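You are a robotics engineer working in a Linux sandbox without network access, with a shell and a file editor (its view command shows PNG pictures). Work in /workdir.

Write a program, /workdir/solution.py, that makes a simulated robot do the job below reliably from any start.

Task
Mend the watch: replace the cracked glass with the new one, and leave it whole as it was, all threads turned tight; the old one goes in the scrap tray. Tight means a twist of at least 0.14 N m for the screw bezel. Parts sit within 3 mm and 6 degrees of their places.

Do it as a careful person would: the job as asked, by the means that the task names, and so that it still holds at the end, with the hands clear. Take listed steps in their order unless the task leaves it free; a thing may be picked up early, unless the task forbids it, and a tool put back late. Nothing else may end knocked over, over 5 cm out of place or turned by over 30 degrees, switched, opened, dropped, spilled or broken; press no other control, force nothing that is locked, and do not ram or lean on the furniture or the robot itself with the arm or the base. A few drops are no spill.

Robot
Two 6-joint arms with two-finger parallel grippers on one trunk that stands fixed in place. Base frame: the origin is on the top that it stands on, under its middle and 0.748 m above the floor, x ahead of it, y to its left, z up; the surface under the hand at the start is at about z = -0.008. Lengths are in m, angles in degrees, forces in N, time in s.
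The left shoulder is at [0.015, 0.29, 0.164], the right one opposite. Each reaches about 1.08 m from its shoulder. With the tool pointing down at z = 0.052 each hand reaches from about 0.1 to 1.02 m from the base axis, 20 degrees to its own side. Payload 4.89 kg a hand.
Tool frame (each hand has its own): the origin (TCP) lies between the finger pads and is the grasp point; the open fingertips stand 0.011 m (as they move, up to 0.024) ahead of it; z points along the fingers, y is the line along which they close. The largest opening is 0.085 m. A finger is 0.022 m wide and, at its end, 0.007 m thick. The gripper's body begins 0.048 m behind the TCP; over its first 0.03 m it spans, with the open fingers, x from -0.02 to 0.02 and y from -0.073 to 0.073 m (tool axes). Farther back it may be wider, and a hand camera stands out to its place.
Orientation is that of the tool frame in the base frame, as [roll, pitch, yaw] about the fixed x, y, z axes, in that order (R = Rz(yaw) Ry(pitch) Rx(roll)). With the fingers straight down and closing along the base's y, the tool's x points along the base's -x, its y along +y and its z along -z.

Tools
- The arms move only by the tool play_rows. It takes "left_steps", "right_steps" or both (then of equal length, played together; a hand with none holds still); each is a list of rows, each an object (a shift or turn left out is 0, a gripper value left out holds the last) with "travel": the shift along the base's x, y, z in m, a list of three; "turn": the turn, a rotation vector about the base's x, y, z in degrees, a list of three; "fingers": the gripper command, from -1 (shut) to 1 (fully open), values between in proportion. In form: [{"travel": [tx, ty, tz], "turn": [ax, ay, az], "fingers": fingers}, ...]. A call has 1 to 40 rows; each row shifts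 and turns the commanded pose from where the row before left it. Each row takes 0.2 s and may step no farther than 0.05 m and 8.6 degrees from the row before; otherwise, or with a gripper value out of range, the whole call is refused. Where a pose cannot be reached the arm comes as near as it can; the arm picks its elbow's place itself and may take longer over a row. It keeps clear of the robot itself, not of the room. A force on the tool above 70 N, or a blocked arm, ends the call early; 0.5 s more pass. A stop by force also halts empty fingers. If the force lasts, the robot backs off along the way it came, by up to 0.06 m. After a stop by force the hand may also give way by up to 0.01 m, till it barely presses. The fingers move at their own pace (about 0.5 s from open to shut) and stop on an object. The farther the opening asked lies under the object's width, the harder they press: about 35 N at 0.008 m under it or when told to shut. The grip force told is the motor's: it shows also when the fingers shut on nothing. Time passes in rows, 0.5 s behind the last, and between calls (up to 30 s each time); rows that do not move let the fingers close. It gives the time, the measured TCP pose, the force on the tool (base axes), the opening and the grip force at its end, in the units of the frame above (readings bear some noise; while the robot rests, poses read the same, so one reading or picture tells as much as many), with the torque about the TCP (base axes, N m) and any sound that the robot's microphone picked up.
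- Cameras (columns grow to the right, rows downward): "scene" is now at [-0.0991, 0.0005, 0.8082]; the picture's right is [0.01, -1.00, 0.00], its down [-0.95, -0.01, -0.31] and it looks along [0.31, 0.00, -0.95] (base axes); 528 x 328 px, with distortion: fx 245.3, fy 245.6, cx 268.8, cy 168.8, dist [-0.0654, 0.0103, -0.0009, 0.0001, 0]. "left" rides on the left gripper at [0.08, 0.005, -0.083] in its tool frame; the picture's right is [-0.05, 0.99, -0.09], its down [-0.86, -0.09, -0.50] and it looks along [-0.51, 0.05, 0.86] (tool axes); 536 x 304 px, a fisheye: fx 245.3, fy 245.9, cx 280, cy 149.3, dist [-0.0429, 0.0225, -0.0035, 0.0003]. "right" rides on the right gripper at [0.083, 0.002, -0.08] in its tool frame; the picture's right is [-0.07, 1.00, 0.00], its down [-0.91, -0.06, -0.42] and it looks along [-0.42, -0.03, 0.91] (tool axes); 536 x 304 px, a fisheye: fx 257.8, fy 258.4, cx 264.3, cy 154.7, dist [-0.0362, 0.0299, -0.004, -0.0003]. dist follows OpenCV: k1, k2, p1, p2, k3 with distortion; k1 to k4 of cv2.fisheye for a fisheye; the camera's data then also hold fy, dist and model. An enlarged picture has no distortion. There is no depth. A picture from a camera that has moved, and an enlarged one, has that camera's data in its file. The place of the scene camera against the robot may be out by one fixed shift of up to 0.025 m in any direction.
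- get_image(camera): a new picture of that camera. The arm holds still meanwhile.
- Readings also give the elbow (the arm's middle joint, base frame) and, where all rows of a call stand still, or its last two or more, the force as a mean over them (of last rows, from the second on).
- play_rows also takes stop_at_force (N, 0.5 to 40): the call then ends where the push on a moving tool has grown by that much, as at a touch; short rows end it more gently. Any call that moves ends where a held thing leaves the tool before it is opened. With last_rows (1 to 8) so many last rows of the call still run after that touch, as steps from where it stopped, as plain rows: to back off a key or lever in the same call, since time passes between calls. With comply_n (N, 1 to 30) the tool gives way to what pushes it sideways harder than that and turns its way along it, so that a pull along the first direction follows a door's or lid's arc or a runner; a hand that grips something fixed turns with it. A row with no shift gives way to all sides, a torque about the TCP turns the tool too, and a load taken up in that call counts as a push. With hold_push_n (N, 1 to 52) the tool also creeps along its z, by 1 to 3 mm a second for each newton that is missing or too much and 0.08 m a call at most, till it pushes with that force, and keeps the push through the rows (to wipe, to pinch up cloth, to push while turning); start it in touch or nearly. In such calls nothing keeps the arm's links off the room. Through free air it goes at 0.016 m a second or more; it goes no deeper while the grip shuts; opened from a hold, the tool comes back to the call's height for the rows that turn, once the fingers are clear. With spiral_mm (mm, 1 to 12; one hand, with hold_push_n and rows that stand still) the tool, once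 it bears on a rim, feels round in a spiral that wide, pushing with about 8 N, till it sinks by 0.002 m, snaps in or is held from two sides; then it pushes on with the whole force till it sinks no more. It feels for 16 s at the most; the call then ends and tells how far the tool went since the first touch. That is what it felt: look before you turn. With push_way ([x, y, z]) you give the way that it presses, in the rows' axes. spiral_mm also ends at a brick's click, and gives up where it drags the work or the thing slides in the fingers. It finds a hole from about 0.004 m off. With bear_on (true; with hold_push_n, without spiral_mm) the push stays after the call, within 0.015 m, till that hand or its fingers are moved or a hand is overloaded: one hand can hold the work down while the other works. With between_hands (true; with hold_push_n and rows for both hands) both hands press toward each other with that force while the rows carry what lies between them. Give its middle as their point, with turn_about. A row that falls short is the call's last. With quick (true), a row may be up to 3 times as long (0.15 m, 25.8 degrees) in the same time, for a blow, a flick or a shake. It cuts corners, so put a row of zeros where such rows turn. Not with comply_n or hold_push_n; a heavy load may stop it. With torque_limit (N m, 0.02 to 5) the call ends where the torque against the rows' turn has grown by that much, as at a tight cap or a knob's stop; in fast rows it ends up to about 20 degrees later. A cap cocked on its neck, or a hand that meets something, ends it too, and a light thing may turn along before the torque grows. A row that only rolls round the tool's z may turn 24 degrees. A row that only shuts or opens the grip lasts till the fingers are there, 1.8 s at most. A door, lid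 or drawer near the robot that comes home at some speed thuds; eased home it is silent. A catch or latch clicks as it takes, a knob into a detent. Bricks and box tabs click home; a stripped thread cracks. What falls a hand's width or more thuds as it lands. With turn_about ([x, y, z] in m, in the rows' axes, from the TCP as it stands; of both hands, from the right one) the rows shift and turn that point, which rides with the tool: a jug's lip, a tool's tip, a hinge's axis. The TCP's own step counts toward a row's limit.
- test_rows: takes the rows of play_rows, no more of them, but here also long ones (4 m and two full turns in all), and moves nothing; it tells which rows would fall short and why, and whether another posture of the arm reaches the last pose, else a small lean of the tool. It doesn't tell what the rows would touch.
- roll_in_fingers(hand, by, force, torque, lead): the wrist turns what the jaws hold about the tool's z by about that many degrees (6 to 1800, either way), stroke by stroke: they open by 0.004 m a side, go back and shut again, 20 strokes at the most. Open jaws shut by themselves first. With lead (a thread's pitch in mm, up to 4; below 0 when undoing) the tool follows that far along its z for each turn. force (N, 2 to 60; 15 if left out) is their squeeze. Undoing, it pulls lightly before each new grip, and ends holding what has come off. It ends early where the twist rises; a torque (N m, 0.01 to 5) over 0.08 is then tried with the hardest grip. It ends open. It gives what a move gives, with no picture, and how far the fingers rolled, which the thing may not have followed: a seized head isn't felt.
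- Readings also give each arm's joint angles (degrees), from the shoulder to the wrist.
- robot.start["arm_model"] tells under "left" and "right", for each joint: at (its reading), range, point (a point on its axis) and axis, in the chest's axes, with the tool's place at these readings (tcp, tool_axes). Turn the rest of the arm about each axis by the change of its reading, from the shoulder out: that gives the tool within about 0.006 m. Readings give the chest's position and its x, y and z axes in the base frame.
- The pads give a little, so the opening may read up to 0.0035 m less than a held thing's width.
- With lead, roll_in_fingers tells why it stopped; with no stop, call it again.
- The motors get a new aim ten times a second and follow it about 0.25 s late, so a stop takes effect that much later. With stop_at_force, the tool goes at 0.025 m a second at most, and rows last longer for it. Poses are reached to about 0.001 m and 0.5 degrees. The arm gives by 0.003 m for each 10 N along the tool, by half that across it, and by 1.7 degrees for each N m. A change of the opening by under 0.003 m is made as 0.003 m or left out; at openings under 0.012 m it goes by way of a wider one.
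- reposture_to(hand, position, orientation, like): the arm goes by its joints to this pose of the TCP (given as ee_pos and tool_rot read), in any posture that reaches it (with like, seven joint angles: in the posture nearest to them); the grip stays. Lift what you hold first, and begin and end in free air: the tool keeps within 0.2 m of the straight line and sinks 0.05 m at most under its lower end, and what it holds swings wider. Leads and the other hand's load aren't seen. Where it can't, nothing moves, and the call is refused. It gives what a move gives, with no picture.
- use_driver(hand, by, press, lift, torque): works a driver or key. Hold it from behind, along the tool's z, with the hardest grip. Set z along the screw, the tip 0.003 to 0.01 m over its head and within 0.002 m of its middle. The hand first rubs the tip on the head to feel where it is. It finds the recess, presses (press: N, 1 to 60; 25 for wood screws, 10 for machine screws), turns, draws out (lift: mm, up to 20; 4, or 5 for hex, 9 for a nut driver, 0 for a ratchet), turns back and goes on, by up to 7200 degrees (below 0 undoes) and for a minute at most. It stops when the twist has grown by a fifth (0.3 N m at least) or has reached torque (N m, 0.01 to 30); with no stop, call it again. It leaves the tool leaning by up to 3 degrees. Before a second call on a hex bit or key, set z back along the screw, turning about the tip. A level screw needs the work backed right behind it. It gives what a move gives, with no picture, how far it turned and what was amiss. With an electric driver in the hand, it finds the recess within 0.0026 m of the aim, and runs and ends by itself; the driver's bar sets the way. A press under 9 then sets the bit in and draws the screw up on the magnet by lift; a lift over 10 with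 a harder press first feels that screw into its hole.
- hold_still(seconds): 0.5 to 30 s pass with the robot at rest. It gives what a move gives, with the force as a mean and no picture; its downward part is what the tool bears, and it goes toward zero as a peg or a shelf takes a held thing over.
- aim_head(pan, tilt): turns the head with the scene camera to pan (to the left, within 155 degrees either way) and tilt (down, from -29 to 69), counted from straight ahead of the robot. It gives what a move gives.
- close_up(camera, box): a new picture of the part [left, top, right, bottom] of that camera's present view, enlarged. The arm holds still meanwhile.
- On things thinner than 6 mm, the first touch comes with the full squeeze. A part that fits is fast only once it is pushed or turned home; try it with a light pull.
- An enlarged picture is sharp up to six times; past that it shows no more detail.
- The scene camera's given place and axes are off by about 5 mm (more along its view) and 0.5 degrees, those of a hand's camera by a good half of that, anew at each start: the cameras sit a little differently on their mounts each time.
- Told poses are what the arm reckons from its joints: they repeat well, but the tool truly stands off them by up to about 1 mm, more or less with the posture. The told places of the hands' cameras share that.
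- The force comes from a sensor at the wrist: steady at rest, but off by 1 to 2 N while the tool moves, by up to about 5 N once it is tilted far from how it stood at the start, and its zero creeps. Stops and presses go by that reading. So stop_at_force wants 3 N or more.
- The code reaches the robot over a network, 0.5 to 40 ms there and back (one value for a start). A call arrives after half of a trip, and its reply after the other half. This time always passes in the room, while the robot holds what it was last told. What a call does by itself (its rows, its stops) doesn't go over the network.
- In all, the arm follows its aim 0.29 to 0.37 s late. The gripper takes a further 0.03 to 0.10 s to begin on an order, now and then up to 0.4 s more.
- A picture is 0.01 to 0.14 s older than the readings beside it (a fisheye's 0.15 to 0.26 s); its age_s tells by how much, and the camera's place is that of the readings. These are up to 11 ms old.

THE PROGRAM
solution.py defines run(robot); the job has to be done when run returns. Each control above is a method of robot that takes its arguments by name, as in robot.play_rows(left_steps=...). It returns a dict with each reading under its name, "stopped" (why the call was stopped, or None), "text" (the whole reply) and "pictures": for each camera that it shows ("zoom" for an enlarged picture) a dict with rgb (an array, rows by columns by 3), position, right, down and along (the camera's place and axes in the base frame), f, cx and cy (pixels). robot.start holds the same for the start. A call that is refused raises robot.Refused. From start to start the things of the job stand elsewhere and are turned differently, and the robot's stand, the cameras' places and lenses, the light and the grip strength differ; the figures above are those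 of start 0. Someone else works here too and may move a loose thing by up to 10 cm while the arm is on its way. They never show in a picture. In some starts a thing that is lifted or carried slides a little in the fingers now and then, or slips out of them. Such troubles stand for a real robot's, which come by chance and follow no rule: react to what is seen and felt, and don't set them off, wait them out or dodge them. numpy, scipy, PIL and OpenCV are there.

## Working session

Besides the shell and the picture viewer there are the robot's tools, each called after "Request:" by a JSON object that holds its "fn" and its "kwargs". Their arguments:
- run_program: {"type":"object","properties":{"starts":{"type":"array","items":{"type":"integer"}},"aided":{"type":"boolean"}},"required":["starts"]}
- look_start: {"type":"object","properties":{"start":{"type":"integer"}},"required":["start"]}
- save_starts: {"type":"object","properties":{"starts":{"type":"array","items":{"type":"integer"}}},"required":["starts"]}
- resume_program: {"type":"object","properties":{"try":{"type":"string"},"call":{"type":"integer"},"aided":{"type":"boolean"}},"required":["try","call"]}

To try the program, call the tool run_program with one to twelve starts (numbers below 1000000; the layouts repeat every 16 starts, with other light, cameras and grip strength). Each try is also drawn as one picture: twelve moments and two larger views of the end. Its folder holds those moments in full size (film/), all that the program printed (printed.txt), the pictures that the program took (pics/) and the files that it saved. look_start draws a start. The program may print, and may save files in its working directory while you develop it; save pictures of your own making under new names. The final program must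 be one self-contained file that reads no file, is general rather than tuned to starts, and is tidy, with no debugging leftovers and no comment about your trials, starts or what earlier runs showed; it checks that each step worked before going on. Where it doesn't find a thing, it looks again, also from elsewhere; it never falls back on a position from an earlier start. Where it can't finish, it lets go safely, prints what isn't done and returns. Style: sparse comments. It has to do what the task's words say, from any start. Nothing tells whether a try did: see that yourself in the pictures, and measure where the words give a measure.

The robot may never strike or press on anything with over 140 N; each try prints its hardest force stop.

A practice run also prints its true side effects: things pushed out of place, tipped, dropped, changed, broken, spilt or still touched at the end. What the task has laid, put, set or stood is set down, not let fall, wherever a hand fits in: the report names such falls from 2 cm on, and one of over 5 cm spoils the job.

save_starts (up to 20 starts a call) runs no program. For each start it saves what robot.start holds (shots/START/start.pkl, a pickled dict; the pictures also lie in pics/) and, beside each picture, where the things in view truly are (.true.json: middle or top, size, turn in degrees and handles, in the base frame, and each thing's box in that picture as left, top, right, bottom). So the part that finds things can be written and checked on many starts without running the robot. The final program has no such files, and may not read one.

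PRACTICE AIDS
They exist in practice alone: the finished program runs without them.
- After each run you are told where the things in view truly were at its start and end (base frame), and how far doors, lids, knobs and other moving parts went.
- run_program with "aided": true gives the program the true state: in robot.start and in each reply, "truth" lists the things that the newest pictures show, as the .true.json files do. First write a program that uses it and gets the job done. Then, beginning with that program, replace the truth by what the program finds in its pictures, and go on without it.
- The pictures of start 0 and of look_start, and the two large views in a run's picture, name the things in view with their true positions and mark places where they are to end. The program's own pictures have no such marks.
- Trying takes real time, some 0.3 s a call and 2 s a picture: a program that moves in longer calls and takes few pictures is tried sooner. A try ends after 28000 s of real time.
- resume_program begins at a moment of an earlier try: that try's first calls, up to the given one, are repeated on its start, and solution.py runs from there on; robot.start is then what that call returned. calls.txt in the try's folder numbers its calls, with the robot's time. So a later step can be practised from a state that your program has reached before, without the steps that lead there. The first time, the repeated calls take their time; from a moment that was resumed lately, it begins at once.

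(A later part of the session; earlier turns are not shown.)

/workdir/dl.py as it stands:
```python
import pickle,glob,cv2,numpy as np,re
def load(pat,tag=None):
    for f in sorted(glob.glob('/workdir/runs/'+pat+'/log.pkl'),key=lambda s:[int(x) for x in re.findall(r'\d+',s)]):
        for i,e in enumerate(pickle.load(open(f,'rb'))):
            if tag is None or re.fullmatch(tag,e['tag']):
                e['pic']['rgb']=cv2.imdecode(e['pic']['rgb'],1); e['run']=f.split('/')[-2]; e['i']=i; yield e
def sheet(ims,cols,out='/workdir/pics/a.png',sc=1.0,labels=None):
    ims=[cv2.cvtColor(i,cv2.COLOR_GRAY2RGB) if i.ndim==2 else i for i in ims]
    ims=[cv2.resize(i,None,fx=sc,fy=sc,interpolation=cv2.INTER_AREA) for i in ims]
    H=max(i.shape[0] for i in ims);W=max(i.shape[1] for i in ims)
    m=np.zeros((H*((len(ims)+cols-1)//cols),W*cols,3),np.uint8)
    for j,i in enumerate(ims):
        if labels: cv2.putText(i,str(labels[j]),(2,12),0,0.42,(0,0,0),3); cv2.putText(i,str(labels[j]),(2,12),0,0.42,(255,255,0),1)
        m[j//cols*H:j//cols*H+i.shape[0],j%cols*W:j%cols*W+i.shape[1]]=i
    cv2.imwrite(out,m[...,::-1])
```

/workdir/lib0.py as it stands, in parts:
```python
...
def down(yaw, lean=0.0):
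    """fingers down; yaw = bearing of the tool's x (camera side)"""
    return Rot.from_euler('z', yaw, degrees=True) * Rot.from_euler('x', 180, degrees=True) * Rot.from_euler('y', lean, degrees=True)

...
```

```bash
cd /workdir && cat > main.py <<'EOF'
"""Replace the cracked glass of a pocket watch that is held in a vice."""
from collections import namedtuple

import cv2
import numpy as np
from scipy import ndimage
from scipy.optimize import least_squares
from scipy.spatial.transform import Rotation

# Sizes are in lid diameters. seat: height of the part's foot on the watch, over the bench;
# outline, marks: circles (radius, height); bite: fingertips over the foot, in m.
Part = namedtuple("Part", "name width height seat outline marks bite")
LID = Part("lid", 1.0, 0.248, 0.625, ((0.5, 0.0), (0.5, 0.245)), ((0.292, 0.248), (0.335, 0.248)), 0.003)
BEZEL = Part("bezel", 0.903, 0.17, 0.625, ((0.452, 0.0), (0.452, 0.165)), ((0.37, 0.17),), 0.0025)
RING = Part("ring", 0.803, 0.104, 0.653, ((0.402, 0.0), (0.402, 0.104)), ((0.373, 0.104),), 0.0006)
GLASS = Part("new glass", 0.718, 0.2, 0.622, ((0.395, 0.0), (0.395, 0.03), (0.359, 0.165), (0.325, 0.2)), (), 0.0033)
OLD_GLASS = GLASS._replace(name="cracked glass")
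WATCH_HEIGHT = LID.seat + LID.height
ENAMEL_RADIUS = 0.313

UP = np.array([0.0, 0.0, 1.0])
ANGLES = np.linspace(0, 2 * np.pi, 72, endpoint=False)
RAYS = np.stack([np.cos(ANGLES), np.sin(ANGLES), 0 * ANGLES], -1)
FULLY_OPEN = 0.085
TIGHT = 0.2


class Stuck(Exception):
    """The job cannot go on."""


class Slipped(Exception):
    """The part is no longer in the fingers."""


def at(xy, z):
    return np.array([xy[0], xy[1], z], float)


def pointing_down(yaw):
    return Rotation.from_euler("xyz", [180, 0, yaw], degrees=True)


def tip_length(opening):
    """How far the fingertips stand ahead of the TCP; they swing on an arc."""
    return np.sqrt(0.0567 ** 2 - (opening / 2 - 0.0055) ** 2) - 0.032


# ---------------------------------------------------------------- seeing

def project(pic, points):
    rel = np.asarray(points, float) - pic["position"]
    x, y, z = rel @ pic["right"], rel @ pic["down"], rel @ pic["along"]
    if pic.get("model") == "fisheye":
        r = np.hypot(x, y) + 1e-12
        angle = np.arctan2(r, z)
        scale = angle * np.polyval([*pic["dist"][::-1], 1], angle ** 2) / r
    else:
        scale = 1 / np.maximum(z, 1e-6)
    return np.stack([pic["f"] * x * scale + pic["cx"], pic.get("fy", pic["f"]) * y * scale + pic["cy"]], -1)


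def sample(pic, points, blur=0.6):
    """Colours at a two-dimensional array of points; black outside the picture."""
    uv = project(pic, points).astype(np.float32)
    rgb = cv2.GaussianBlur(np.asarray(pic["rgb"], np.float32), (0, 0), blur)
    return cv2.remap(rgb, uv[..., 0], uv[..., 1], cv2.INTER_LINEAR)


def level_grid(centre, half_x, half_y, cell):
    nx, ny = round(half_x / cell), round(half_y / cell)
    x, y = np.mgrid[-nx:nx + 1, -ny:ny + 1] * cell
    return np.stack([x, y, 0 * x], -1) + centre


def tones(rgb):
    """Redness, blueness and brightness, on a log scale."""
    log = np.log(rgb + 8)
    return np.stack([log[..., 0] - log[..., 1], log[..., 2] - log[..., 1], log.mean(-1)], -1)


def ring_mean(image, radius):
    n = int(radius + 3)
    kernel = np.exp(-(np.hypot(*np.mgrid[-n:n + 1, -n:n + 1]) - radius) ** 2)
    return cv2.filter2D(image.astype(np.float32), -1, kernel / kernel.sum(), borderType=cv2.BORDER_CONSTANT)


class Bench:
    """Plan view of the mat and what lies on it, from one picture."""
    CELL = 0.002

    def __init__(self, pic, z):
        self.eye = np.asarray(pic["position"], float)
        self.points = level_grid([0.18, 0, z], 0.27, 0.4, self.CELL)
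        rgb = sample(pic, self.points)
        self.seen = ndimage.binary_erosion(rgb.max(-1) > 0, iterations=2)
        tone = cv2.GaussianBlur(tones(rgb), (0, 0), 0.7)
        middle = self.seen & (np.abs(self.points[..., 0] - 0.2) < 0.13) & (np.abs(self.points[..., 1]) < 0.3)
        middle &= tone[..., 2] > np.percentile(tone[middle, 2], 80) - 0.7
        self.tone = tone - np.median(tone[middle], 0)
        for limit in (0.08, 0.06):
            plain = self.plain(limit).astype(np.float32)[..., None]
            drift = cv2.GaussianBlur(self.tone * plain, (0, 0), 12)
            self.tone -= drift / (cv2.GaussianBlur(plain, (0, 0), 12)[..., None] + 0.02)
        self.mat = ~ndimage.binary_opening(~self.plain(0.075), np.ones((2, 2)))

    def plain(self, limit):
        return self.seen & (np.hypot(self.tone[..., 0], self.tone[..., 1]) < limit) & (self.tone[..., 2] > -0.6)

    def around(self, image, radius):
        return ring_mean(image, radius / self.CELL)

    def peak(self, score, height):
        """The best place, for a thing that shows at this height over the bench."""
        cell = np.unravel_index(score.argmax(), score.shape)
        point = self.points[cell]
        return (point + (self.eye - point) * height / (self.eye[2] - point[2]))[:2], score[cell]

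    def watch(self):
        warmth = self.tone[..., 0] - self.tone[..., 1]
        gold = (warmth > 0.2) | ((self.tone[..., 2] > 0.3) & (warmth > -0.1))
        steel = (self.tone[..., 1] > 0.15) & (self.tone[..., 2] < 0)
        score = (self.around(gold, 0.026) * self.around(~gold & ~self.mat, 0.008)
                 * np.minimum(self.around(steel, 0.05), 0.3) / 0.3 * self.around(self.mat, 0.095) ** 2)
        place, score = self.peak(score, 0.05)
        return place if score > 0.15 else None

    def tray(self):
        red = ndimage.binary_opening(self.seen & (self.tone[..., 0] > 0.45), np.ones((11, 11)))
        labels, count = ndimage.label(red)
        if not count:
            return None
        blob = labels == 1 + np.bincount(labels.ravel())[1:].argmax()
        if blob.sum() * self.CELL ** 2 < 0.002:
            return None
        return np.array(cv2.minAreaRect(self.points[blob][:, :2].astype(np.float32))[0])

    def part(self, part, size):
        radius = part.outline[0][0] * size
        blue = (self.tone[..., 1] > 0.06) & (self.tone[..., 2] > -0.4) & self.seen
        score = self.around(blue, 0.4 * radius) * self.around(blue, 0.8 * radius) * self.around(self.mat, radius + 0.007)
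        place, score = self.peak(score, part.height * size / 2)
        return place if score > 0.5 else None


class Room:
    """Clearance on the bench, for choosing where and how to bring the fingers down."""

    def __init__(self, views):
        self.points = views[0].points[..., :2]
        mat = np.any([view.mat for view in views], 0)
        labels, _ = ndimage.label(~mat)
        self.low = self.distance(~mat)
        self.tall = self.distance(labels == labels[0, 0])

    @staticmethod
    def distance(taken):
        return (ndimage.distance_transform_edt(~taken) - ndimage.distance_transform_edt(taken)) * Bench.CELL

    def lookup(self, field, points):
        cells = np.moveaxis((points - self.points[0, 0]) / Bench.CELL, -1, 0)
        return ndimage.map_coordinates(field, cells, order=1, mode="nearest").min(-1)

    def occupy(self, xy, radius):
        self.low = np.minimum(self.low, np.linalg.norm(self.points - xy, axis=-1) - radius)

    def for_hand(self, xy, yaw, opening, watch):
        axes = pointing_down(yaw).as_matrix()[:2, :2].T
        xy = np.asarray(xy)[..., None, :]
        pads = np.array([(x, side * (opening / 2 + y)) for x in (-0.011, 0, 0.011) for y in (0.004, 0.013) for side in (-1, 1)])
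        knuckles = xy + np.array([(0, 0.06), (0, -0.06)]) @ axes
        camera = xy + np.array([(0.055, 0)]) @ axes
        return np.minimum.reduce([self.lookup(self.low, xy + pads @ axes), self.lookup(self.tall, camera),
                                  self.lookup(self.tall, knuckles), np.linalg.norm(knuckles - watch, axis=-1).min(-1) - 0.03])


def fit_enamel(pic, guess, reach):
    """Centre and radius of the lid's blue ring, as it shows in the level plane through guess."""
    cell = 0.0004
    points = level_grid(guess, reach + 0.026, reach + 0.026, cell)
    tone = tones(sample(pic, points, 1.2))
    blue = np.clip(tone[..., 1] - tone[..., 0], -0.4, 0.5)
    near = np.linalg.norm(points - guess, axis=-1) < reach
    radii = np.arange(0.014, 0.022, cell)
    scores = []
    for radius in radii:
        inside, band, outside = (ring_mean(blue, k * radius / cell) for k in (0.89, 1, 1.14))
        scores.append(near * (band - np.maximum(inside, outside)))
    best = np.unravel_index(np.argmax(scores), np.shape(scores))
    if np.max(scores) < 0.1:
        return None
    centre, radius = points[best[1:]], radii[best[0]]
    across = np.linspace(0.89, 1.11, 49)
    for _ in range(2):
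        slope = np.gradient(sample(pic, centre + RAYS[:, None] * radius * across[:, None], 1.2)[..., 0], axis=1)
        edges = [np.maximum(sign * slope, 0) ** 3 * (sign * (across - 1) > 0) + 1e-9 for sign in (-1, 1)]
        found = radius * np.mean([edge @ across / edge.sum(1) for edge in edges], 0)
        fit = least_squares(lambda v: RAYS[:, :2] @ v[:2] + v[2] - 1e3 * found, [0, 0, 1e3 * radius], loss="cauchy", f_scale=0.1)
        centre, radius = centre + at(fit.x / 1e3, 0), fit.x[2] / 1e3
    return (centre, radius) if np.median(np.abs(fit.fun)) < 0.12 else None


def fit_part(pic, part, size, guess, reach):
    """Match the part's edges, its foot at the height of guess. Gives the foot's middle and a score up to 1."""
    cell = 0.00025
    eye = pic["position"] - guess

    def circle(radius, height):
        scale = eye[2] / (eye[2] - height * size)
        return (1 - scale) * eye[:2] + scale * radius * size * RAYS[:, :2]

    circles = np.array([circle(*c) for c in part.outline])
    outline = circles[(circles * RAYS[:, :2]).sum(-1).argmax(0), np.arange(len(RAYS))]
    curves = [outline] + [circle(*c) for c in part.marks]
    half = np.abs(outline).max() + reach + 0.002
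    tone = tones(sample(pic, level_grid(guess, half, half, cell))) * np.float32([1, 1, 0.5])
    gx, gy = np.gradient(cv2.GaussianBlur(tone, (0, 0), 2.0), axis=(0, 1))
    n, middle = round(reach / cell), len(tone) // 2
    score = np.zeros((2 * n + 1, 2 * n + 1), np.float32)
    for curve in curves:
        for (i, j), (c, s, _) in zip(np.rint(curve / cell).astype(int) + middle, RAYS.astype(np.float32)):
            window = np.s_[i - n:i + n + 1, j - n:j + n + 1]
            across = np.linalg.norm(gx[window] * c + gy[window] * s, axis=-1)
            along = np.linalg.norm(gx[window] * s - gy[window] * c, axis=-1)
            score += (across - along) / (across + along + 0.01)
    score = cv2.GaussianBlur(score, (0, 0), 1.0) / (len(curves) * len(RAYS))
    best = np.unravel_index(score.argmax(), score.shape)
    return guess + at((np.array(best) - n) * cell * (1 - part.height * size / 2 / eye[2]), 0), score[best]


# ---------------------------------------------------------------- moving

class Hand:
    def __init__(self, robot, name, readings):
        self.robot, self.name, self.readings = robot, name, readings
        self.side = 1 if name == "left" else -1
        self.held = None
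        self.camera_shift, self.camera_turn = np.zeros(3), np.zeros(3)
        self.lens = None
        self.sync()

    def call(self, control, **arguments):
        reply = getattr(self.robot, control)(**arguments)
        self.readings.update(reply)
        return reply

    def reading(self, key):
        return np.array(self.readings[f"{self.name}_{key}"], float)

    @property
    def pos(self):
        return self.reading("ee_pos")

    @property
    def rot(self):
        return Rotation.from_euler("xyz", self.reading("tool_rot"), degrees=True)

    @property
    def opening(self):
        return float(self.reading("opening"))

    def sync(self):
        """Take the measured pose for the commanded one; the yaw is counted through, as the wrist turns."""
        joints, yaw = self.reading("joint angles"), self.reading("tool_rot")[2]
        rough = self.side * (180 + joints[-1] - joints[0])
        self.aim, self.yaw = self.pos, yaw + 360 * round((rough - yaw) / 360)
        self.lean = (self.rot * pointing_down(self.yaw).inv()).as_rotvec()

    def rows(self, way, step):
        """Rows through a list of (position, yaw)."""
        rows, here, yaw, lean = [], self.aim, self.yaw, self.lean
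        for there, to_yaw in way:
            n = int(max(np.linalg.norm(there - here) / step, (abs(to_yaw - yaw) + np.degrees(np.linalg.norm(lean))) / 8)) + 1
            poses = [Rotation.from_rotvec(lean * (1 - k)) * pointing_down(yaw + (to_yaw - yaw) * k) for k in np.linspace(0, 1, n + 1)]
            rows += [{"travel": ((there - here) / n).tolist(), "turn": (b * a.inv()).as_rotvec(degrees=True).tolist()}
                     for a, b in zip(poses, poses[1:])]
            here, yaw, lean = there, to_yaw, np.zeros(3)
        return rows

    def play(self, rows, **options):
        return self.call("play_rows", **{f"{self.name}_steps": rows}, **options)

    def follow(self, way, step=0.04, **options):
        """Gives why the move was stopped, or None."""
        rows = self.rows(way, step)
        for first in range(0, len(rows), 40):
            stopped = self.play(rows[first:first + 40], **options)["stopped"]
            if stopped:
                break
        (self.aim, self.yaw), self.lean = way[-1], np.zeros(3)
        if stopped or np.linalg.norm(self.pos - self.aim) > 0.003:
            self.sync()
        self.check_hold()
        return stopped

    def go(self, position, yaw=None, step=0.04):
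        position = np.array(position, float)
        stopped = self.follow([(position, self.yaw if yaw is None else yaw)], step)
        if np.linalg.norm(self.pos - position) > 0.004:
            raise Stuck(f"the {self.name} hand did not get to {position.round(3)} ({stopped or 'out of reach'})")

    def to_height(self, z, step=0.02):
        self.go(at(self.aim, z), step=step)

    def reaches(self, way):
        rows, here, yaw = [], self.aim, self.yaw
        for there, to_yaw in way:
            n = int(abs(to_yaw - yaw) / 90) + 1
            rows += [{"travel": ((there - here) / n).tolist(), "turn": [0.0, 0.0, float(to_yaw - yaw) / n]}] * n
            here, yaw = there, to_yaw
        return "every row is in reach" in self.robot.test_rows(**{f"{self.name}_steps": rows})["text"]

    def feel_down(self, lowest, force=4.0):
        """Sink until something is touched; tells whether it was."""
        return bool(self.follow([(at(self.aim, lowest), self.yaw)], 0.001, stop_at_force=force))

    def fingers(self, opening):
        self.play([{"fingers": float(np.clip(2 * opening / FULLY_OPEN - 1, -1, 1))}])

    def grip(self, width, squeeze):
        self.fingers(width - squeeze)
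        if abs(self.opening - width) < 0.002:
            self.held = self.opening
        return self.held is not None

    def release(self, gap=0.012):
        width, self.held = self.held or self.opening, None
        self.fingers(width + gap)

    def check_hold(self):
        if self.held and self.opening < self.held - 0.0025:
            self.held = None
            raise Slipped

    def look(self, point=None, radius=None):
        """A picture from the hand's camera, enlarged round the point if one is given."""
        self.call("hold_still", seconds=0.5)
        rot, axes = self.rot, ("right", "down", "along")
        if point is None or self.lens is None:
            pic = self.robot.get_image(camera=self.name)["pictures"][self.name]
            self.lens = dict(pic, position=rot.inv().apply(pic["position"] - self.pos), **{a: rot.inv().apply(pic[a]) for a in axes})
        if point is not None:
            local = rot.inv().apply(point - self.pos) - self.camera_shift
            limits = np.array(self.lens["rgb"].shape[1::-1])
            half = min(self.lens["f"] * radius / np.linalg.norm(local - self.lens["position"]), limits.min() / 2)
            middle = np.clip(project(self.lens, local), half, limits - half)
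            box = [int(v) for v in (*(middle - half), *(middle + half))]
            pic = self.robot.close_up(camera=self.name, box=box)["pictures"]["zoom"]
        turn = Rotation.from_rotvec(rot.apply(self.camera_turn))
        return dict(pic, position=pic["position"] + rot.apply(self.camera_shift), **{a: turn.apply(pic[a]) for a in axes})

    def withdraw(self):
        self.to_height(max(self.aim[2], 0.38), 0.045)
        if abs(self.yaw) < 100:
            self.go([0.45, self.side * 0.35, 0.38], self.side * 100, 0.048)
        self.go([0.35, self.side * 0.82, 0.38], self.side * 170, 0.048)

    def enter(self):
        self.go([0.45, self.side * 0.35, 0.38], self.side * 100, 0.048)
        self.go([0.22, 0, 0.38], 0, 0.048)


# ---------------------------------------------------------------- the job

class Repair:
    def __init__(self, robot):
        self.robot = robot
        readings = dict(robot.start)
        self.hand, self.spare = Hand(robot, "left", readings), Hand(robot, "right", readings)
        self.bench_z = -0.005
        self.watch = self.top = self.size = self.room = self.tray = None
        self.places = {}

    def seat(self, part):
        return self.top - (WATCH_HEIGHT - part.seat) * self.size

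    def hang(self, part):
        """How far the foot of the held part lies under the TCP."""
        return tip_length(part.width * self.size) + part.bite

    def travel(self, xy, yaw, z, step=0.04):
        hand = self.hand
        level = max(z, hand.aim[2])
        if hand.aim[2] < level - 0.001:
            hand.to_height(level, min(step, 0.03))
        if not hand.reaches([(at(xy, level), yaw)]):
            hand.go([0.2, (hand.aim[1] + xy[1]) / 4, level], yaw, step)
        hand.go(at(xy, level), yaw, step)
        if z < level - 0.001:
            hand.to_height(z, step)

    def survey(self):
        self.travel((0.22, 0), 0, 0.28)
        self.hand.fingers(0.02)
        view = Bench(self.hand.look(), self.bench_z)
        self.room = Room([view])
        return view

    def find_work(self):
        for hand in (self.hand, self.spare):
            hand.to_height(0.38, 0.045)
        for hand in sorted((self.hand, self.spare), key=lambda h: -h.side * h.aim[1]):
            hand.withdraw()
        self.hand.enter()
        view = self.survey()
        self.watch, self.tray = view.watch(), view.tray()
        if self.watch[1] < 0:
            self.hand.withdraw()
            self.hand, self.spare = self.spare, self.hand
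            self.hand.enter()

    def touch(self, xy, yaw, expected, margin, opening=0.04):
        hand = self.hand
        hand.fingers(opening)
        self.travel(xy, yaw, expected + margin + tip_length(opening))
        if not hand.feel_down(expected - margin + tip_length(opening)):
            return None
        z = hand.pos[2] - tip_length(opening)
        hand.to_height(self.top + 0.04)
        return z

    def measure_watch(self):
        hand = self.hand
        guess, views = at(self.watch, self.bench_z + 0.05), []
        for ahead, height, yaw in ((0.02, 0.11, 0), (0, 0.05, 0), (0, 0.05, 85), (0.03, 0.07, 170), (0.03, 0.12, 120)):
            self.travel(guess[:2] + [ahead, 0], hand.side * yaw, guess[2] + height)
            pic = hand.look(guess, 0.04 if views else 0.06)
            ring = fit_enamel(pic, guess, 0.025)
            if ring:
                views.append((pic["position"], hand.rot, *ring))
                guess = np.mean([view[2] for view in views], 0)

        def misfit(v, top):
            errors = [v[4:7] / 0.004, v[7:] / 0.004, [0 if top is None else (v[2] - top) / 0.0002]]
            for eye, rot, centre, radius in views:
                ray = Rotation.from_rotvec(rot.apply(v[7:])).apply(centre - eye)
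                eye = eye + rot.apply(v[4:7])
                scale = (v[2] - eye[2]) / ray[2]
                errors += [(eye + scale * ray - v[:3])[:2] / 0.00015, [(scale * radius - v[3]) / 0.0001]]
            return np.concatenate(errors)

        v = least_squares(misfit, np.r_[guess, 0.018, np.zeros(6)], x_scale=1e-3, args=(None,)).x
        self.top = v[2]
        self.top = self.touch(v[:2], 0, v[2], 0.016)
        v = least_squares(misfit, v, x_scale=1e-3, args=(self.top,)).x
        self.watch, self.size = v[:2], v[3] / ENAMEL_RADIUS
        hand.camera_shift, hand.camera_turn = v[4:7], v[7:]
        self.bench_z = self.top - WATCH_HEIGHT * self.size
        self.survey()
        self.bench_z = self.touch(*self.free_spot(LID), self.bench_z, 0.008)

    def free_spot(self, part):
        hand, room = self.hand, self.room
        spots = room.points[::4, ::4].reshape(-1, 2)
        width = part.width * self.size
        clear = np.minimum(room.for_hand(spots, 0, width + 0.018, self.watch), room.lookup(room.low, spots[:, None]) - width / 2 - 0.008)
        merit = np.minimum(clear, 0.022) - 0.06 * np.linalg.norm(spots - self.watch, axis=1) - 0.04 * np.linalg.norm(spots - [0.22, 0], axis=1)
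        merit[clear < 0.004] = -np.inf
        for _ in range(25):
            if not np.isfinite(merit.max()):
                break
            spot = spots[merit.argmax()]
            if self.can_work(hand, spot, 0):
                return spot, 0
            merit[np.linalg.norm(spots - spot, axis=1) < 0.03] = -np.inf
        raise Stuck(f"no free place for the {part.name}")

    def can_work(self, hand, xy, yaw):
        level = self.top + 0.04
        return hand.reaches([(at(hand.aim, max(level, hand.aim[2])), hand.yaw), (at((0.2, xy[1] / 2), level), yaw),
                             (at(xy, level), yaw), (at(xy, self.bench_z + 0.018), yaw)])

    def best_yaw(self, hand, xy, opening):
        yaws = [hand.side * yaw for yaw in range(-30, 271, 15)]
        yaws.sort(key=lambda yaw: 2e-5 * abs(yaw) - min(self.room.for_hand(xy, yaw, opening, self.watch), 0.008))
        for yaw in yaws:
            if self.can_work(hand, xy, yaw):
                return yaw
        return None

    def grasp(self, part, xy, yaw, foot):
        hand, width = self.hand, part.width * self.size
        z = foot + self.hang(part)
        hand.fingers(2 * part.outline[0][0] * self.size + 0.014)
        self.travel(xy, yaw, z + 0.016)
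        if hand.feel_down(z):
            return False
        return hand.grip(width, 0.01 if part in (LID, BEZEL) else 0.005)

    def carry(self, part, xy, yaw):
        z = self.top + 0.003 + self.hang(part)
        self.hand.to_height(z, 0.008)
        self.hand.look(self.hand.pos - 0.018 * UP, 0.04)
        self.travel(xy, yaw, z, 0.02)
        self.hand.look(self.hand.pos - 0.018 * UP, 0.04)

    def set_down(self, part, floor):
        hand, z = self.hand, floor + self.hang(part)
        hand.to_height(z + 0.008, 0.01)
        hand.feel_down(z - 0.005, 3.5)
        hand.release()
        hand.to_height(self.top + 0.04)

    def park(self, part, spot):
        self.carry(part, *spot)
        self.set_down(part, self.bench_z)
        self.places[part] = spot[0]
        self.room.occupy(spot[0], part.width * self.size / 2)

    def remove_lid(self):
        spot = self.free_spot(LID)
        if not self.grasp(LID, self.watch, 0, self.seat(LID)):
            raise Stuck("no grip")
        self.hand.follow([(self.hand.aim + 0.016 * UP, 0)], 0.001)
        self.park(LID, spot)

    def remove_bezel(self):
        hand, spot = self.hand, self.free_spot(BEZEL)
        if not self.grasp(BEZEL, self.watch, 0, self.seat(BEZEL)):
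            raise Stuck("no grip")
        for _ in range(4):
            reply = hand.call("roll_in_fingers", hand=hand.name, by=-1080, force=30, lead=-1.0)
            if "come off" in str(reply["stopped"]):
                break
        hand.sync()
        hand.to_height(hand.aim[2] + 0.01, 0.002)
        self.park(BEZEL, spot)

    def remove_ring(self):
        hand, spot = self.hand, self.free_spot(RING)
        if not self.grasp(RING, self.watch, 0, self.seat(RING)):
            raise Stuck("no grip")
        middle = hand.aim
        face = at(self.watch, self.seat(GLASS) + GLASS.height * self.size)
        hand.look(face, 0.035)
        for lift in (0.001, 0.002):
            centre = middle + lift * UP
            hand.follow([(centre, 0)] + [(centre + 0.0027 * ray, 0) for ray in [*RAYS[::9], RAYS[0]]] + [(centre, 0)], 0.0012)
        for lift in (0.005, 0.013):
            hand.go(middle + lift * UP, step=0.001)
            hand.look(face, 0.035)
        self.park(RING, spot)

    def scrap_glass(self):
        hand = self.hand
        self.travel(self.watch, 0, self.top + 0.05)
        hand.look(at(self.watch, self.seat(GLASS)), 0.045)
        yaw = self.best_yaw(hand, self.tray, 0.2)
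        if not self.grasp(OLD_GLASS, self.watch, 0, self.seat(GLASS)):
            raise Stuck("no grip")
        hand.to_height(hand.aim[2] + 0.006, 0.001)
        self.carry(OLD_GLASS, self.tray, 0 if self.can_work(hand, self.tray, 0) else yaw)
        hand.look()
        self.set_down(OLD_GLASS, self.bench_z + 0.004)
        hand.look()
        self.places[GLASS] = self.survey().part(GLASS, self.size)

    def pick(self, part):
        hand, xy = self.hand, self.places[part]
        yaw = self.best_yaw(hand, xy, 2 * part.outline[0][0] * self.size + 0.014)
        if yaw is None:
            raise Stuck("out of reach")
        hand.fingers(FULLY_OPEN)
        self.travel(xy, yaw, self.top + 0.035)
        hand.look()
        foot, score = fit_part(hand.look(at(xy, self.bench_z), 0.05), part, self.size, at(xy, self.bench_z), 0.012)
        if not self.grasp(part, foot, yaw, self.bench_z):
            raise Stuck("no grip")
        hand.look(hand.pos - 0.018 * UP, 0.04)

    def insert(self, part):
        hand = self.hand
        self.pick(part)
        self.carry(part, self.watch, 0)
        z = self.seat(part) + self.hang(part)
        hand.feel_down(z - 0.004)
        print(part.name, "rests", round(1e3 * (hand.pos[2] - z), 1))

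    def let_go(self):
        self.hand.release()
        self.hand.to_height(self.top + 0.05)
        self.hand.look(at(self.watch, self.seat(GLASS)), 0.045)

    def fit_glass(self):
        self.insert(GLASS)
        self.let_go()

    def fit_ring(self):
        self.insert(RING)
        self.let_go()

    def fit_bezel(self):
        hand = self.hand
        self.insert(BEZEL)
        for _ in range(4):
            reply = hand.call("roll_in_fingers", hand=hand.name, by=1400, force=20, lead=1.0, torque=TIGHT)
            if "rose to the torque" in str(reply["stopped"]):
                break
        hand.held = None
        hand.sync()
        self.let_go()

    def fit_lid(self):
        self.insert(LID)
        self.hand.feel_down(self.hand.aim[2] - 0.018, 38)
        self.let_go()
        print("lid top", self.touch(self.watch, 0, self.top, 0.008) - self.top)


def run(robot):
    job = Repair(robot)
    for step in (job.find_work, job.measure_watch, job.remove_lid, job.remove_bezel, job.remove_ring, job.scrap_glass,
                 job.fit_glass, job.fit_ring, job.fit_bezel, job.fit_lid):
        step()
    job.survey()
EOF
cat > devtail.py <<'EOF'


# ======== development wrapper
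import pickle, sys, traceback
class _Proxy:
    def __init__(s, r):
        s._r = r; s.start = r.start; s.Refused = r.Refused; s.log = []; s.truth = {}; s.st = dict(r.start); s.n = 0; s.f = open('trace.txt', 'w'); s.job = None; s.last = {}
    def __getattr__(s, name):
        fn = getattr(s._r, name)
        def call(**k):
            fr = sys._getframe(1); stack = []; part = None
            while fr:
                if isinstance(fr.f_locals.get('self'), Repair):
                    stack.append(fr.f_code.co_name); s.job = fr.f_locals['self']
                    if part is None and isinstance(fr.f_locals.get('part'), Part): part = fr.f_locals['part'].name
                fr = fr.f_back
            tag = '/'.join(stack[::-1])
            r = fn(**k); s.n += 1
            s.st.update({a: b for a, b in r.items() if a != 'pictures'})
            for t in r.get('truth') or []: s.truth[t['name']] = t
            h = k.get('hand') or ('left' if 'left_steps' in k else 'right' if 'right_steps' in k else s.job.hand.name)
            j = s.job
            for c, p in (r.get('pictures') or {}).items():
                q = dict(p); q['rgb'] = cv2.imencode('.png', p['rgb'])[1]
                H = j.hand
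                s.log.append(dict(tag=tag + ':' + c, part=part, n=s.n, pic=q, truth=dict(s.truth), hand=h, pos=np.array(s.st[h + '_ee_pos']), rot=s.st[h + '_tool_rot'], op=s.st[h + '_opening'],
                                  cal=(H.camera_shift, H.camera_turn), size=j.size, top=j.top, bench=j.bench_z, watch=j.watch))
            if name == 'test_rows':
                if 'every row is in reach' not in r['text']: print(s.n, tag, 'TEST', r['text'][:160].replace('\n', ' '), file=s.f)
                return r
            known = ('clock', 'left_', 'right_', 'chest', 'head', 'truth')
            extra = [l[:220] for l in r['text'].split('\n') if l and not l.startswith(known) and 'joints allow' not in l and 'as much as was asked' not in l]
            if name in ('get_image', 'close_up'):
                print(s.n, tag, name, file=s.f)
            elif name != 'hold_still' or extra:
                print(s.n, tag, name[:4], {a: b for a, b in k.items() if 'steps' not in a and a != 'hand'} or '', 't%.0f' % s.st['clock'], h[0], (np.array(s.st[h + '_ee_pos']) * 1e3).round(1).tolist(), s.st[h + '_tool_rot'], 'F', s.st[h + '_force'], 'Tz', s.st[h + '_ft_torque'][2],
                      'op', round(s.st[h + '_opening'] * 1e3, 1), s.st[h + '_finger_force'], 'STOP' if r['stopped'] else '', extra or '', file=s.f)
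            for nm in ('watch lid', 'screw bezel', 'sealing ring', 'cracked glass', 'new glass', 'scrap tray', 'leaflet'):
                t = s.truth.get(nm)
                if t:
                    v = ([round(x * 1e3) for x in t.get('centre', t.get('top'))], t.get('tilt'))
                    if v != s.last.get(nm): print('        >', nm, *v, t['yaw'], file=s.f)
                    s.last[nm] = v
            s.f.flush()
            return r
        return call
_run = run
def run(robot):
    p = _Proxy(robot)
    try:
        (globals().get('_experiment') or _run)(p)
    except Exception:
        print(traceback.format_exc()[-500:])
    finally:
        pickle.dump(p.log, open('log.pkl', 'wb'))
        j = p.job
        print('watch', j.watch, 'top', j.top, 'bench', j.bench_z, 'size', j.size, file=p.f); p.f.close()
EOF
cat > t4.py <<'EOF'
from dl import *
from main import *
import time
ims=[]
for e in load('021_*','survey'):
    t0=time.time();b=Bench(e['pic'],-0.005); T=e['truth']
    f=lambda a,t: None if a is None else ((a-np.array(t[:2]))*1e3).round(1)
    print(e['run'],f(b.watch(),T['watch lid']['centre']),f(b.tray(),T['scrap tray']['top']),f(b.part(GLASS,0.057),T['new glass']['centre']),time.time()-t0)
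    ims.append((b.mat[::-1,::-1]*200).astype(np.uint8))
sheet(ims,4)
for e in load('021_*','glassz'):
    T=e['truth']; g=at(T['new glass']['centre'],T['new glass']['foot_top_z'][0]);t0=time.time()
    c,s=fit_part(e['pic'],GLASS,T['watch lid']['size'][0],g,0.012); print((c-g).round(4),s,time.time()-t0)
EOF
python t4.py
```

```text
Traceback (most recent call last):
  File "/workdir/t4.py", line 8, in <module>
    print(e['run'],f(b.watch(),T['watch lid']['centre']),f(b.tray(),T['scrap tray']['top']),f(b.part(GLASS,0.057),T['new glass']['centre']),time.time()-t0)
                                                                    ~~~~~~~~~~~~~~~^^^^^^^
KeyError: 'top'
```

View /workdir/pics/a.png

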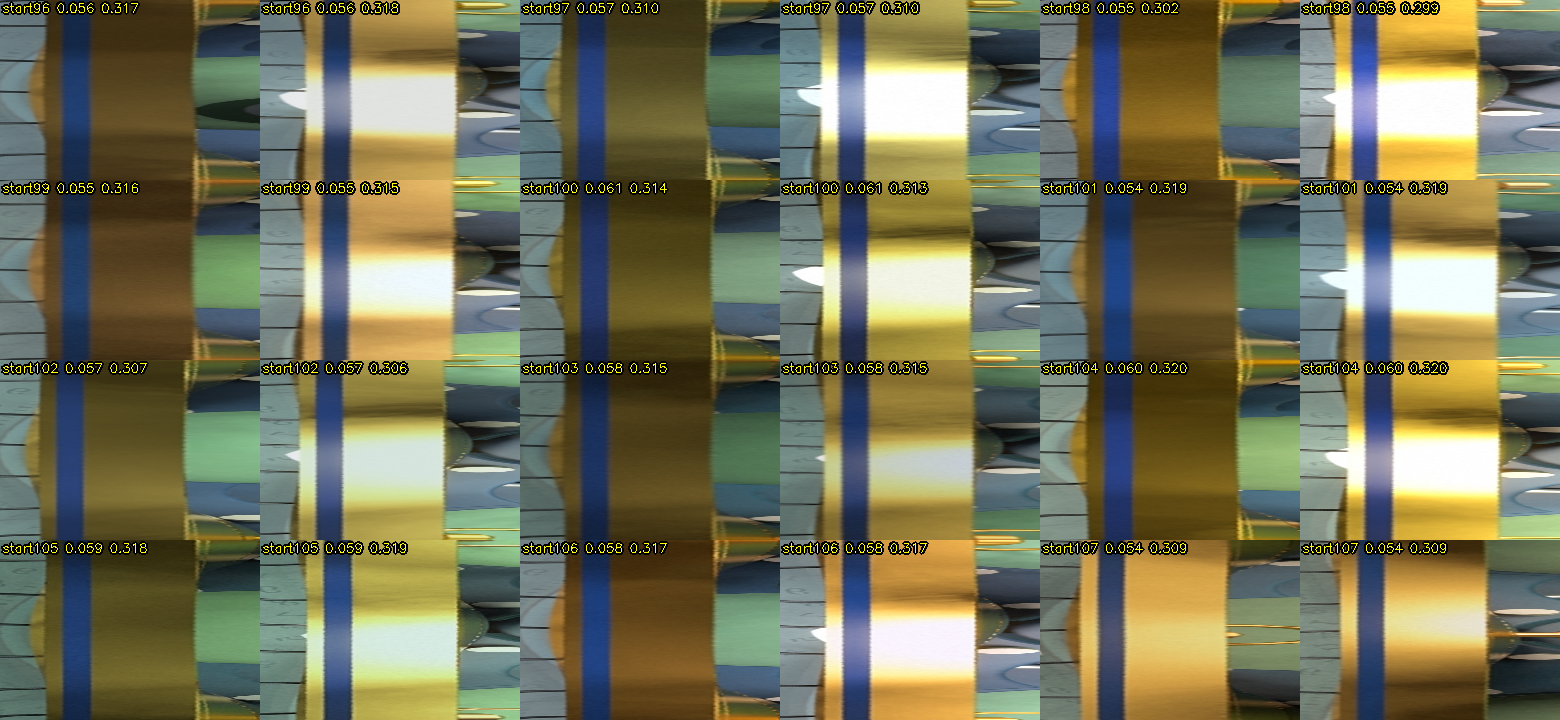

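```bash
cd /workdir && sed -i "s/T\['scrap tray'\]\['top'\]/T['scrap tray'].get('top') or T['scrap tray']['centre']/" t4.py && python t4.py
```

```text
021_start96 [ 4.4 -0.3] [-2.1 -6. ] [ 7.  -0.2] 0.06214165687561035
021_start97 [2.3 3.3] [-3.  -3.9] [5.6 3.2] 0.05919528007507324
021_start98 [-0.5 -2.1] [-6.8 -6.3] [-1.  -1.8] 0.05668449401855469
021_start99 [ 0.7 -5.8] [-5.  -2.8] [-1.5  1.5] 0.057767391204833984
021_start100 [-0.5  0.4] [-4. -2.] [-0.6  1.3] 0.06128382682800293
021_start101 [ 2.2 -4.1] [-4.1 -6.2] [-0.5 -1.8] 0.06006336212158203
021_start102 [-1.7  1.1] [-9.9 -4.4] [-2.9 -0.1] 0.05890679359436035
021_start103 [ 7.4 -5.5] [ 4. -2.] [6.6 1.8] 0.05931448936462402
021_start104 [-7.   0.1] [-11.5  -7.4] [-4.4 -1.1] 0.06028866767883301
021_start105 [ 4.  -0.3] [ 0.7 -2.2] [4.2 1.2] 0.05596017837524414
021_start106 [ 4.9 -2.9] [-3.4 -6.2] [ 3.7 -0.5] 0.05593419075012207
021_start107 [-2.9 -0.9] [-10.   7.] [-4.3 -0.7] 0.057160139083862305
[0.001  0.0002 0.    ] 0.7173941 0.02346181869506836
[0.0027 0.0017 0.    ] 0.6252138 0.023943662643432617
[-0.0015 -0.0017  0.    ] 0.37512457 0.023864269256591797
[-0.0032 -0.0005  0.    ] 0.76137173 0.02324819564819336
[-0.0005  0.0012  0.    ] 0.6119012 0.023914575576782227
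[-0.0007 -0.0012  0.    ] 0.7280926 0.023416519165039062
[-0.0012 -0.0005  0.    ] 0.5713626 0.02388739585876465
[ 0.0027 -0.0017  0.    ] 0.74288946 0.024807453155517578
[-0.0058 -0.001   0.    ] 0.7249607 0.024654150009155273
[0.0022 0.0002 0.    ] 0.6962493 0.02474522590637207
[ 0.0015 -0.0007  0.    ] 0.736511 0.024946212768554688
[-0.0036 -0.0007  0.    ] 0.64206505 0.024518489837646484
```

View /workdir/pics/a.png

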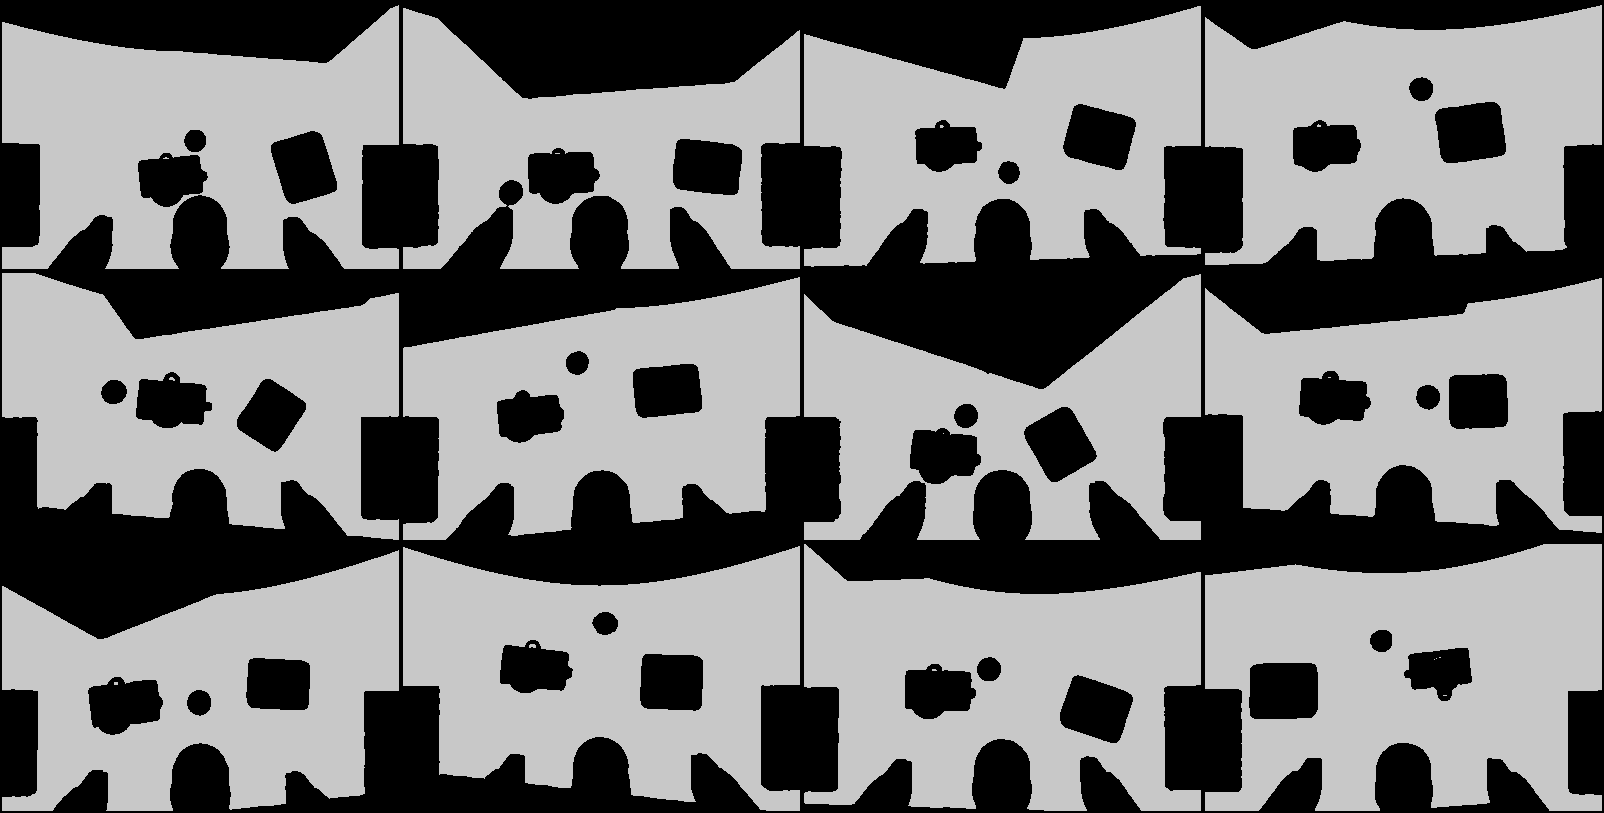

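```bash
cd /workdir && cat main.py devtail.py > solution.py
```

```text
(no output)
```

Request:
{"fn": "run_program", "kwargs": {"starts": [4], "aided": true}}

```text
start 4: the program ran to its end; ended at 255 s after 137 calls; force stops 0; side effects: none; picture: runs/022_start4/film.png
truly, at the start (base frame, m): new glass middle [0.21, 0.168, -0.001], turned -158.0 degrees; sealing ring middle [0.191, 0.055, 0.035], turned -95.0 degrees; watch lid middle [0.191, 0.055, 0.038], turned -95.0 degrees; cracked glass middle [0.191, 0.055, 0.037], turned -95.0 degrees; scrap tray top [0.167, -0.139, -0.003], turned 146.0 degrees; leaflet middle [0.452, -0.083, 0.136], turned -81.0 degrees
truly, at the end (base frame, m): new glass middle [0.21, 0.168, -0.001], turned -158.0 degrees; sealing ring middle [0.285, 0.201, -0.002], turned -96.0 degrees; screw bezel middle [0.093, 0.121, -0.002], turned 85.0 degrees; watch lid middle [0.262, -0.063, 0.0], turned -96.0 degrees; cracked glass middle [0.285, 0.201, -0.001], turned -96.0 degrees; scrap tray top [0.167, -0.139, -0.003], turned 146.0 degrees; scrap tray middle [0.167, -0.139, 0.002], turned 146.0 degrees; leaflet middle [0.452, -0.083, 0.136], turned -81.0 degrees; lens rest middle [0.297, -1.005, 0.002], turned -95.0 degrees; white frame middle [0.19, -0.995, 0.013], turned -95.0 degrees
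Traceback (most recent call last):
  File "solution.py", line 666, in run
    (globals().get('_experiment') or _run)(p)
    ~~~~~~~~~~~~~~~~~~~~~~~~~~~~~~~~~~~~~~^^^
  File "solution.py", line 614, in run
    step()
    ~~~~^^
  File "solution.py", line 550, in scrap_glass
    raise Stuck("no grip")
<run_path>.Stuck: no grip
```

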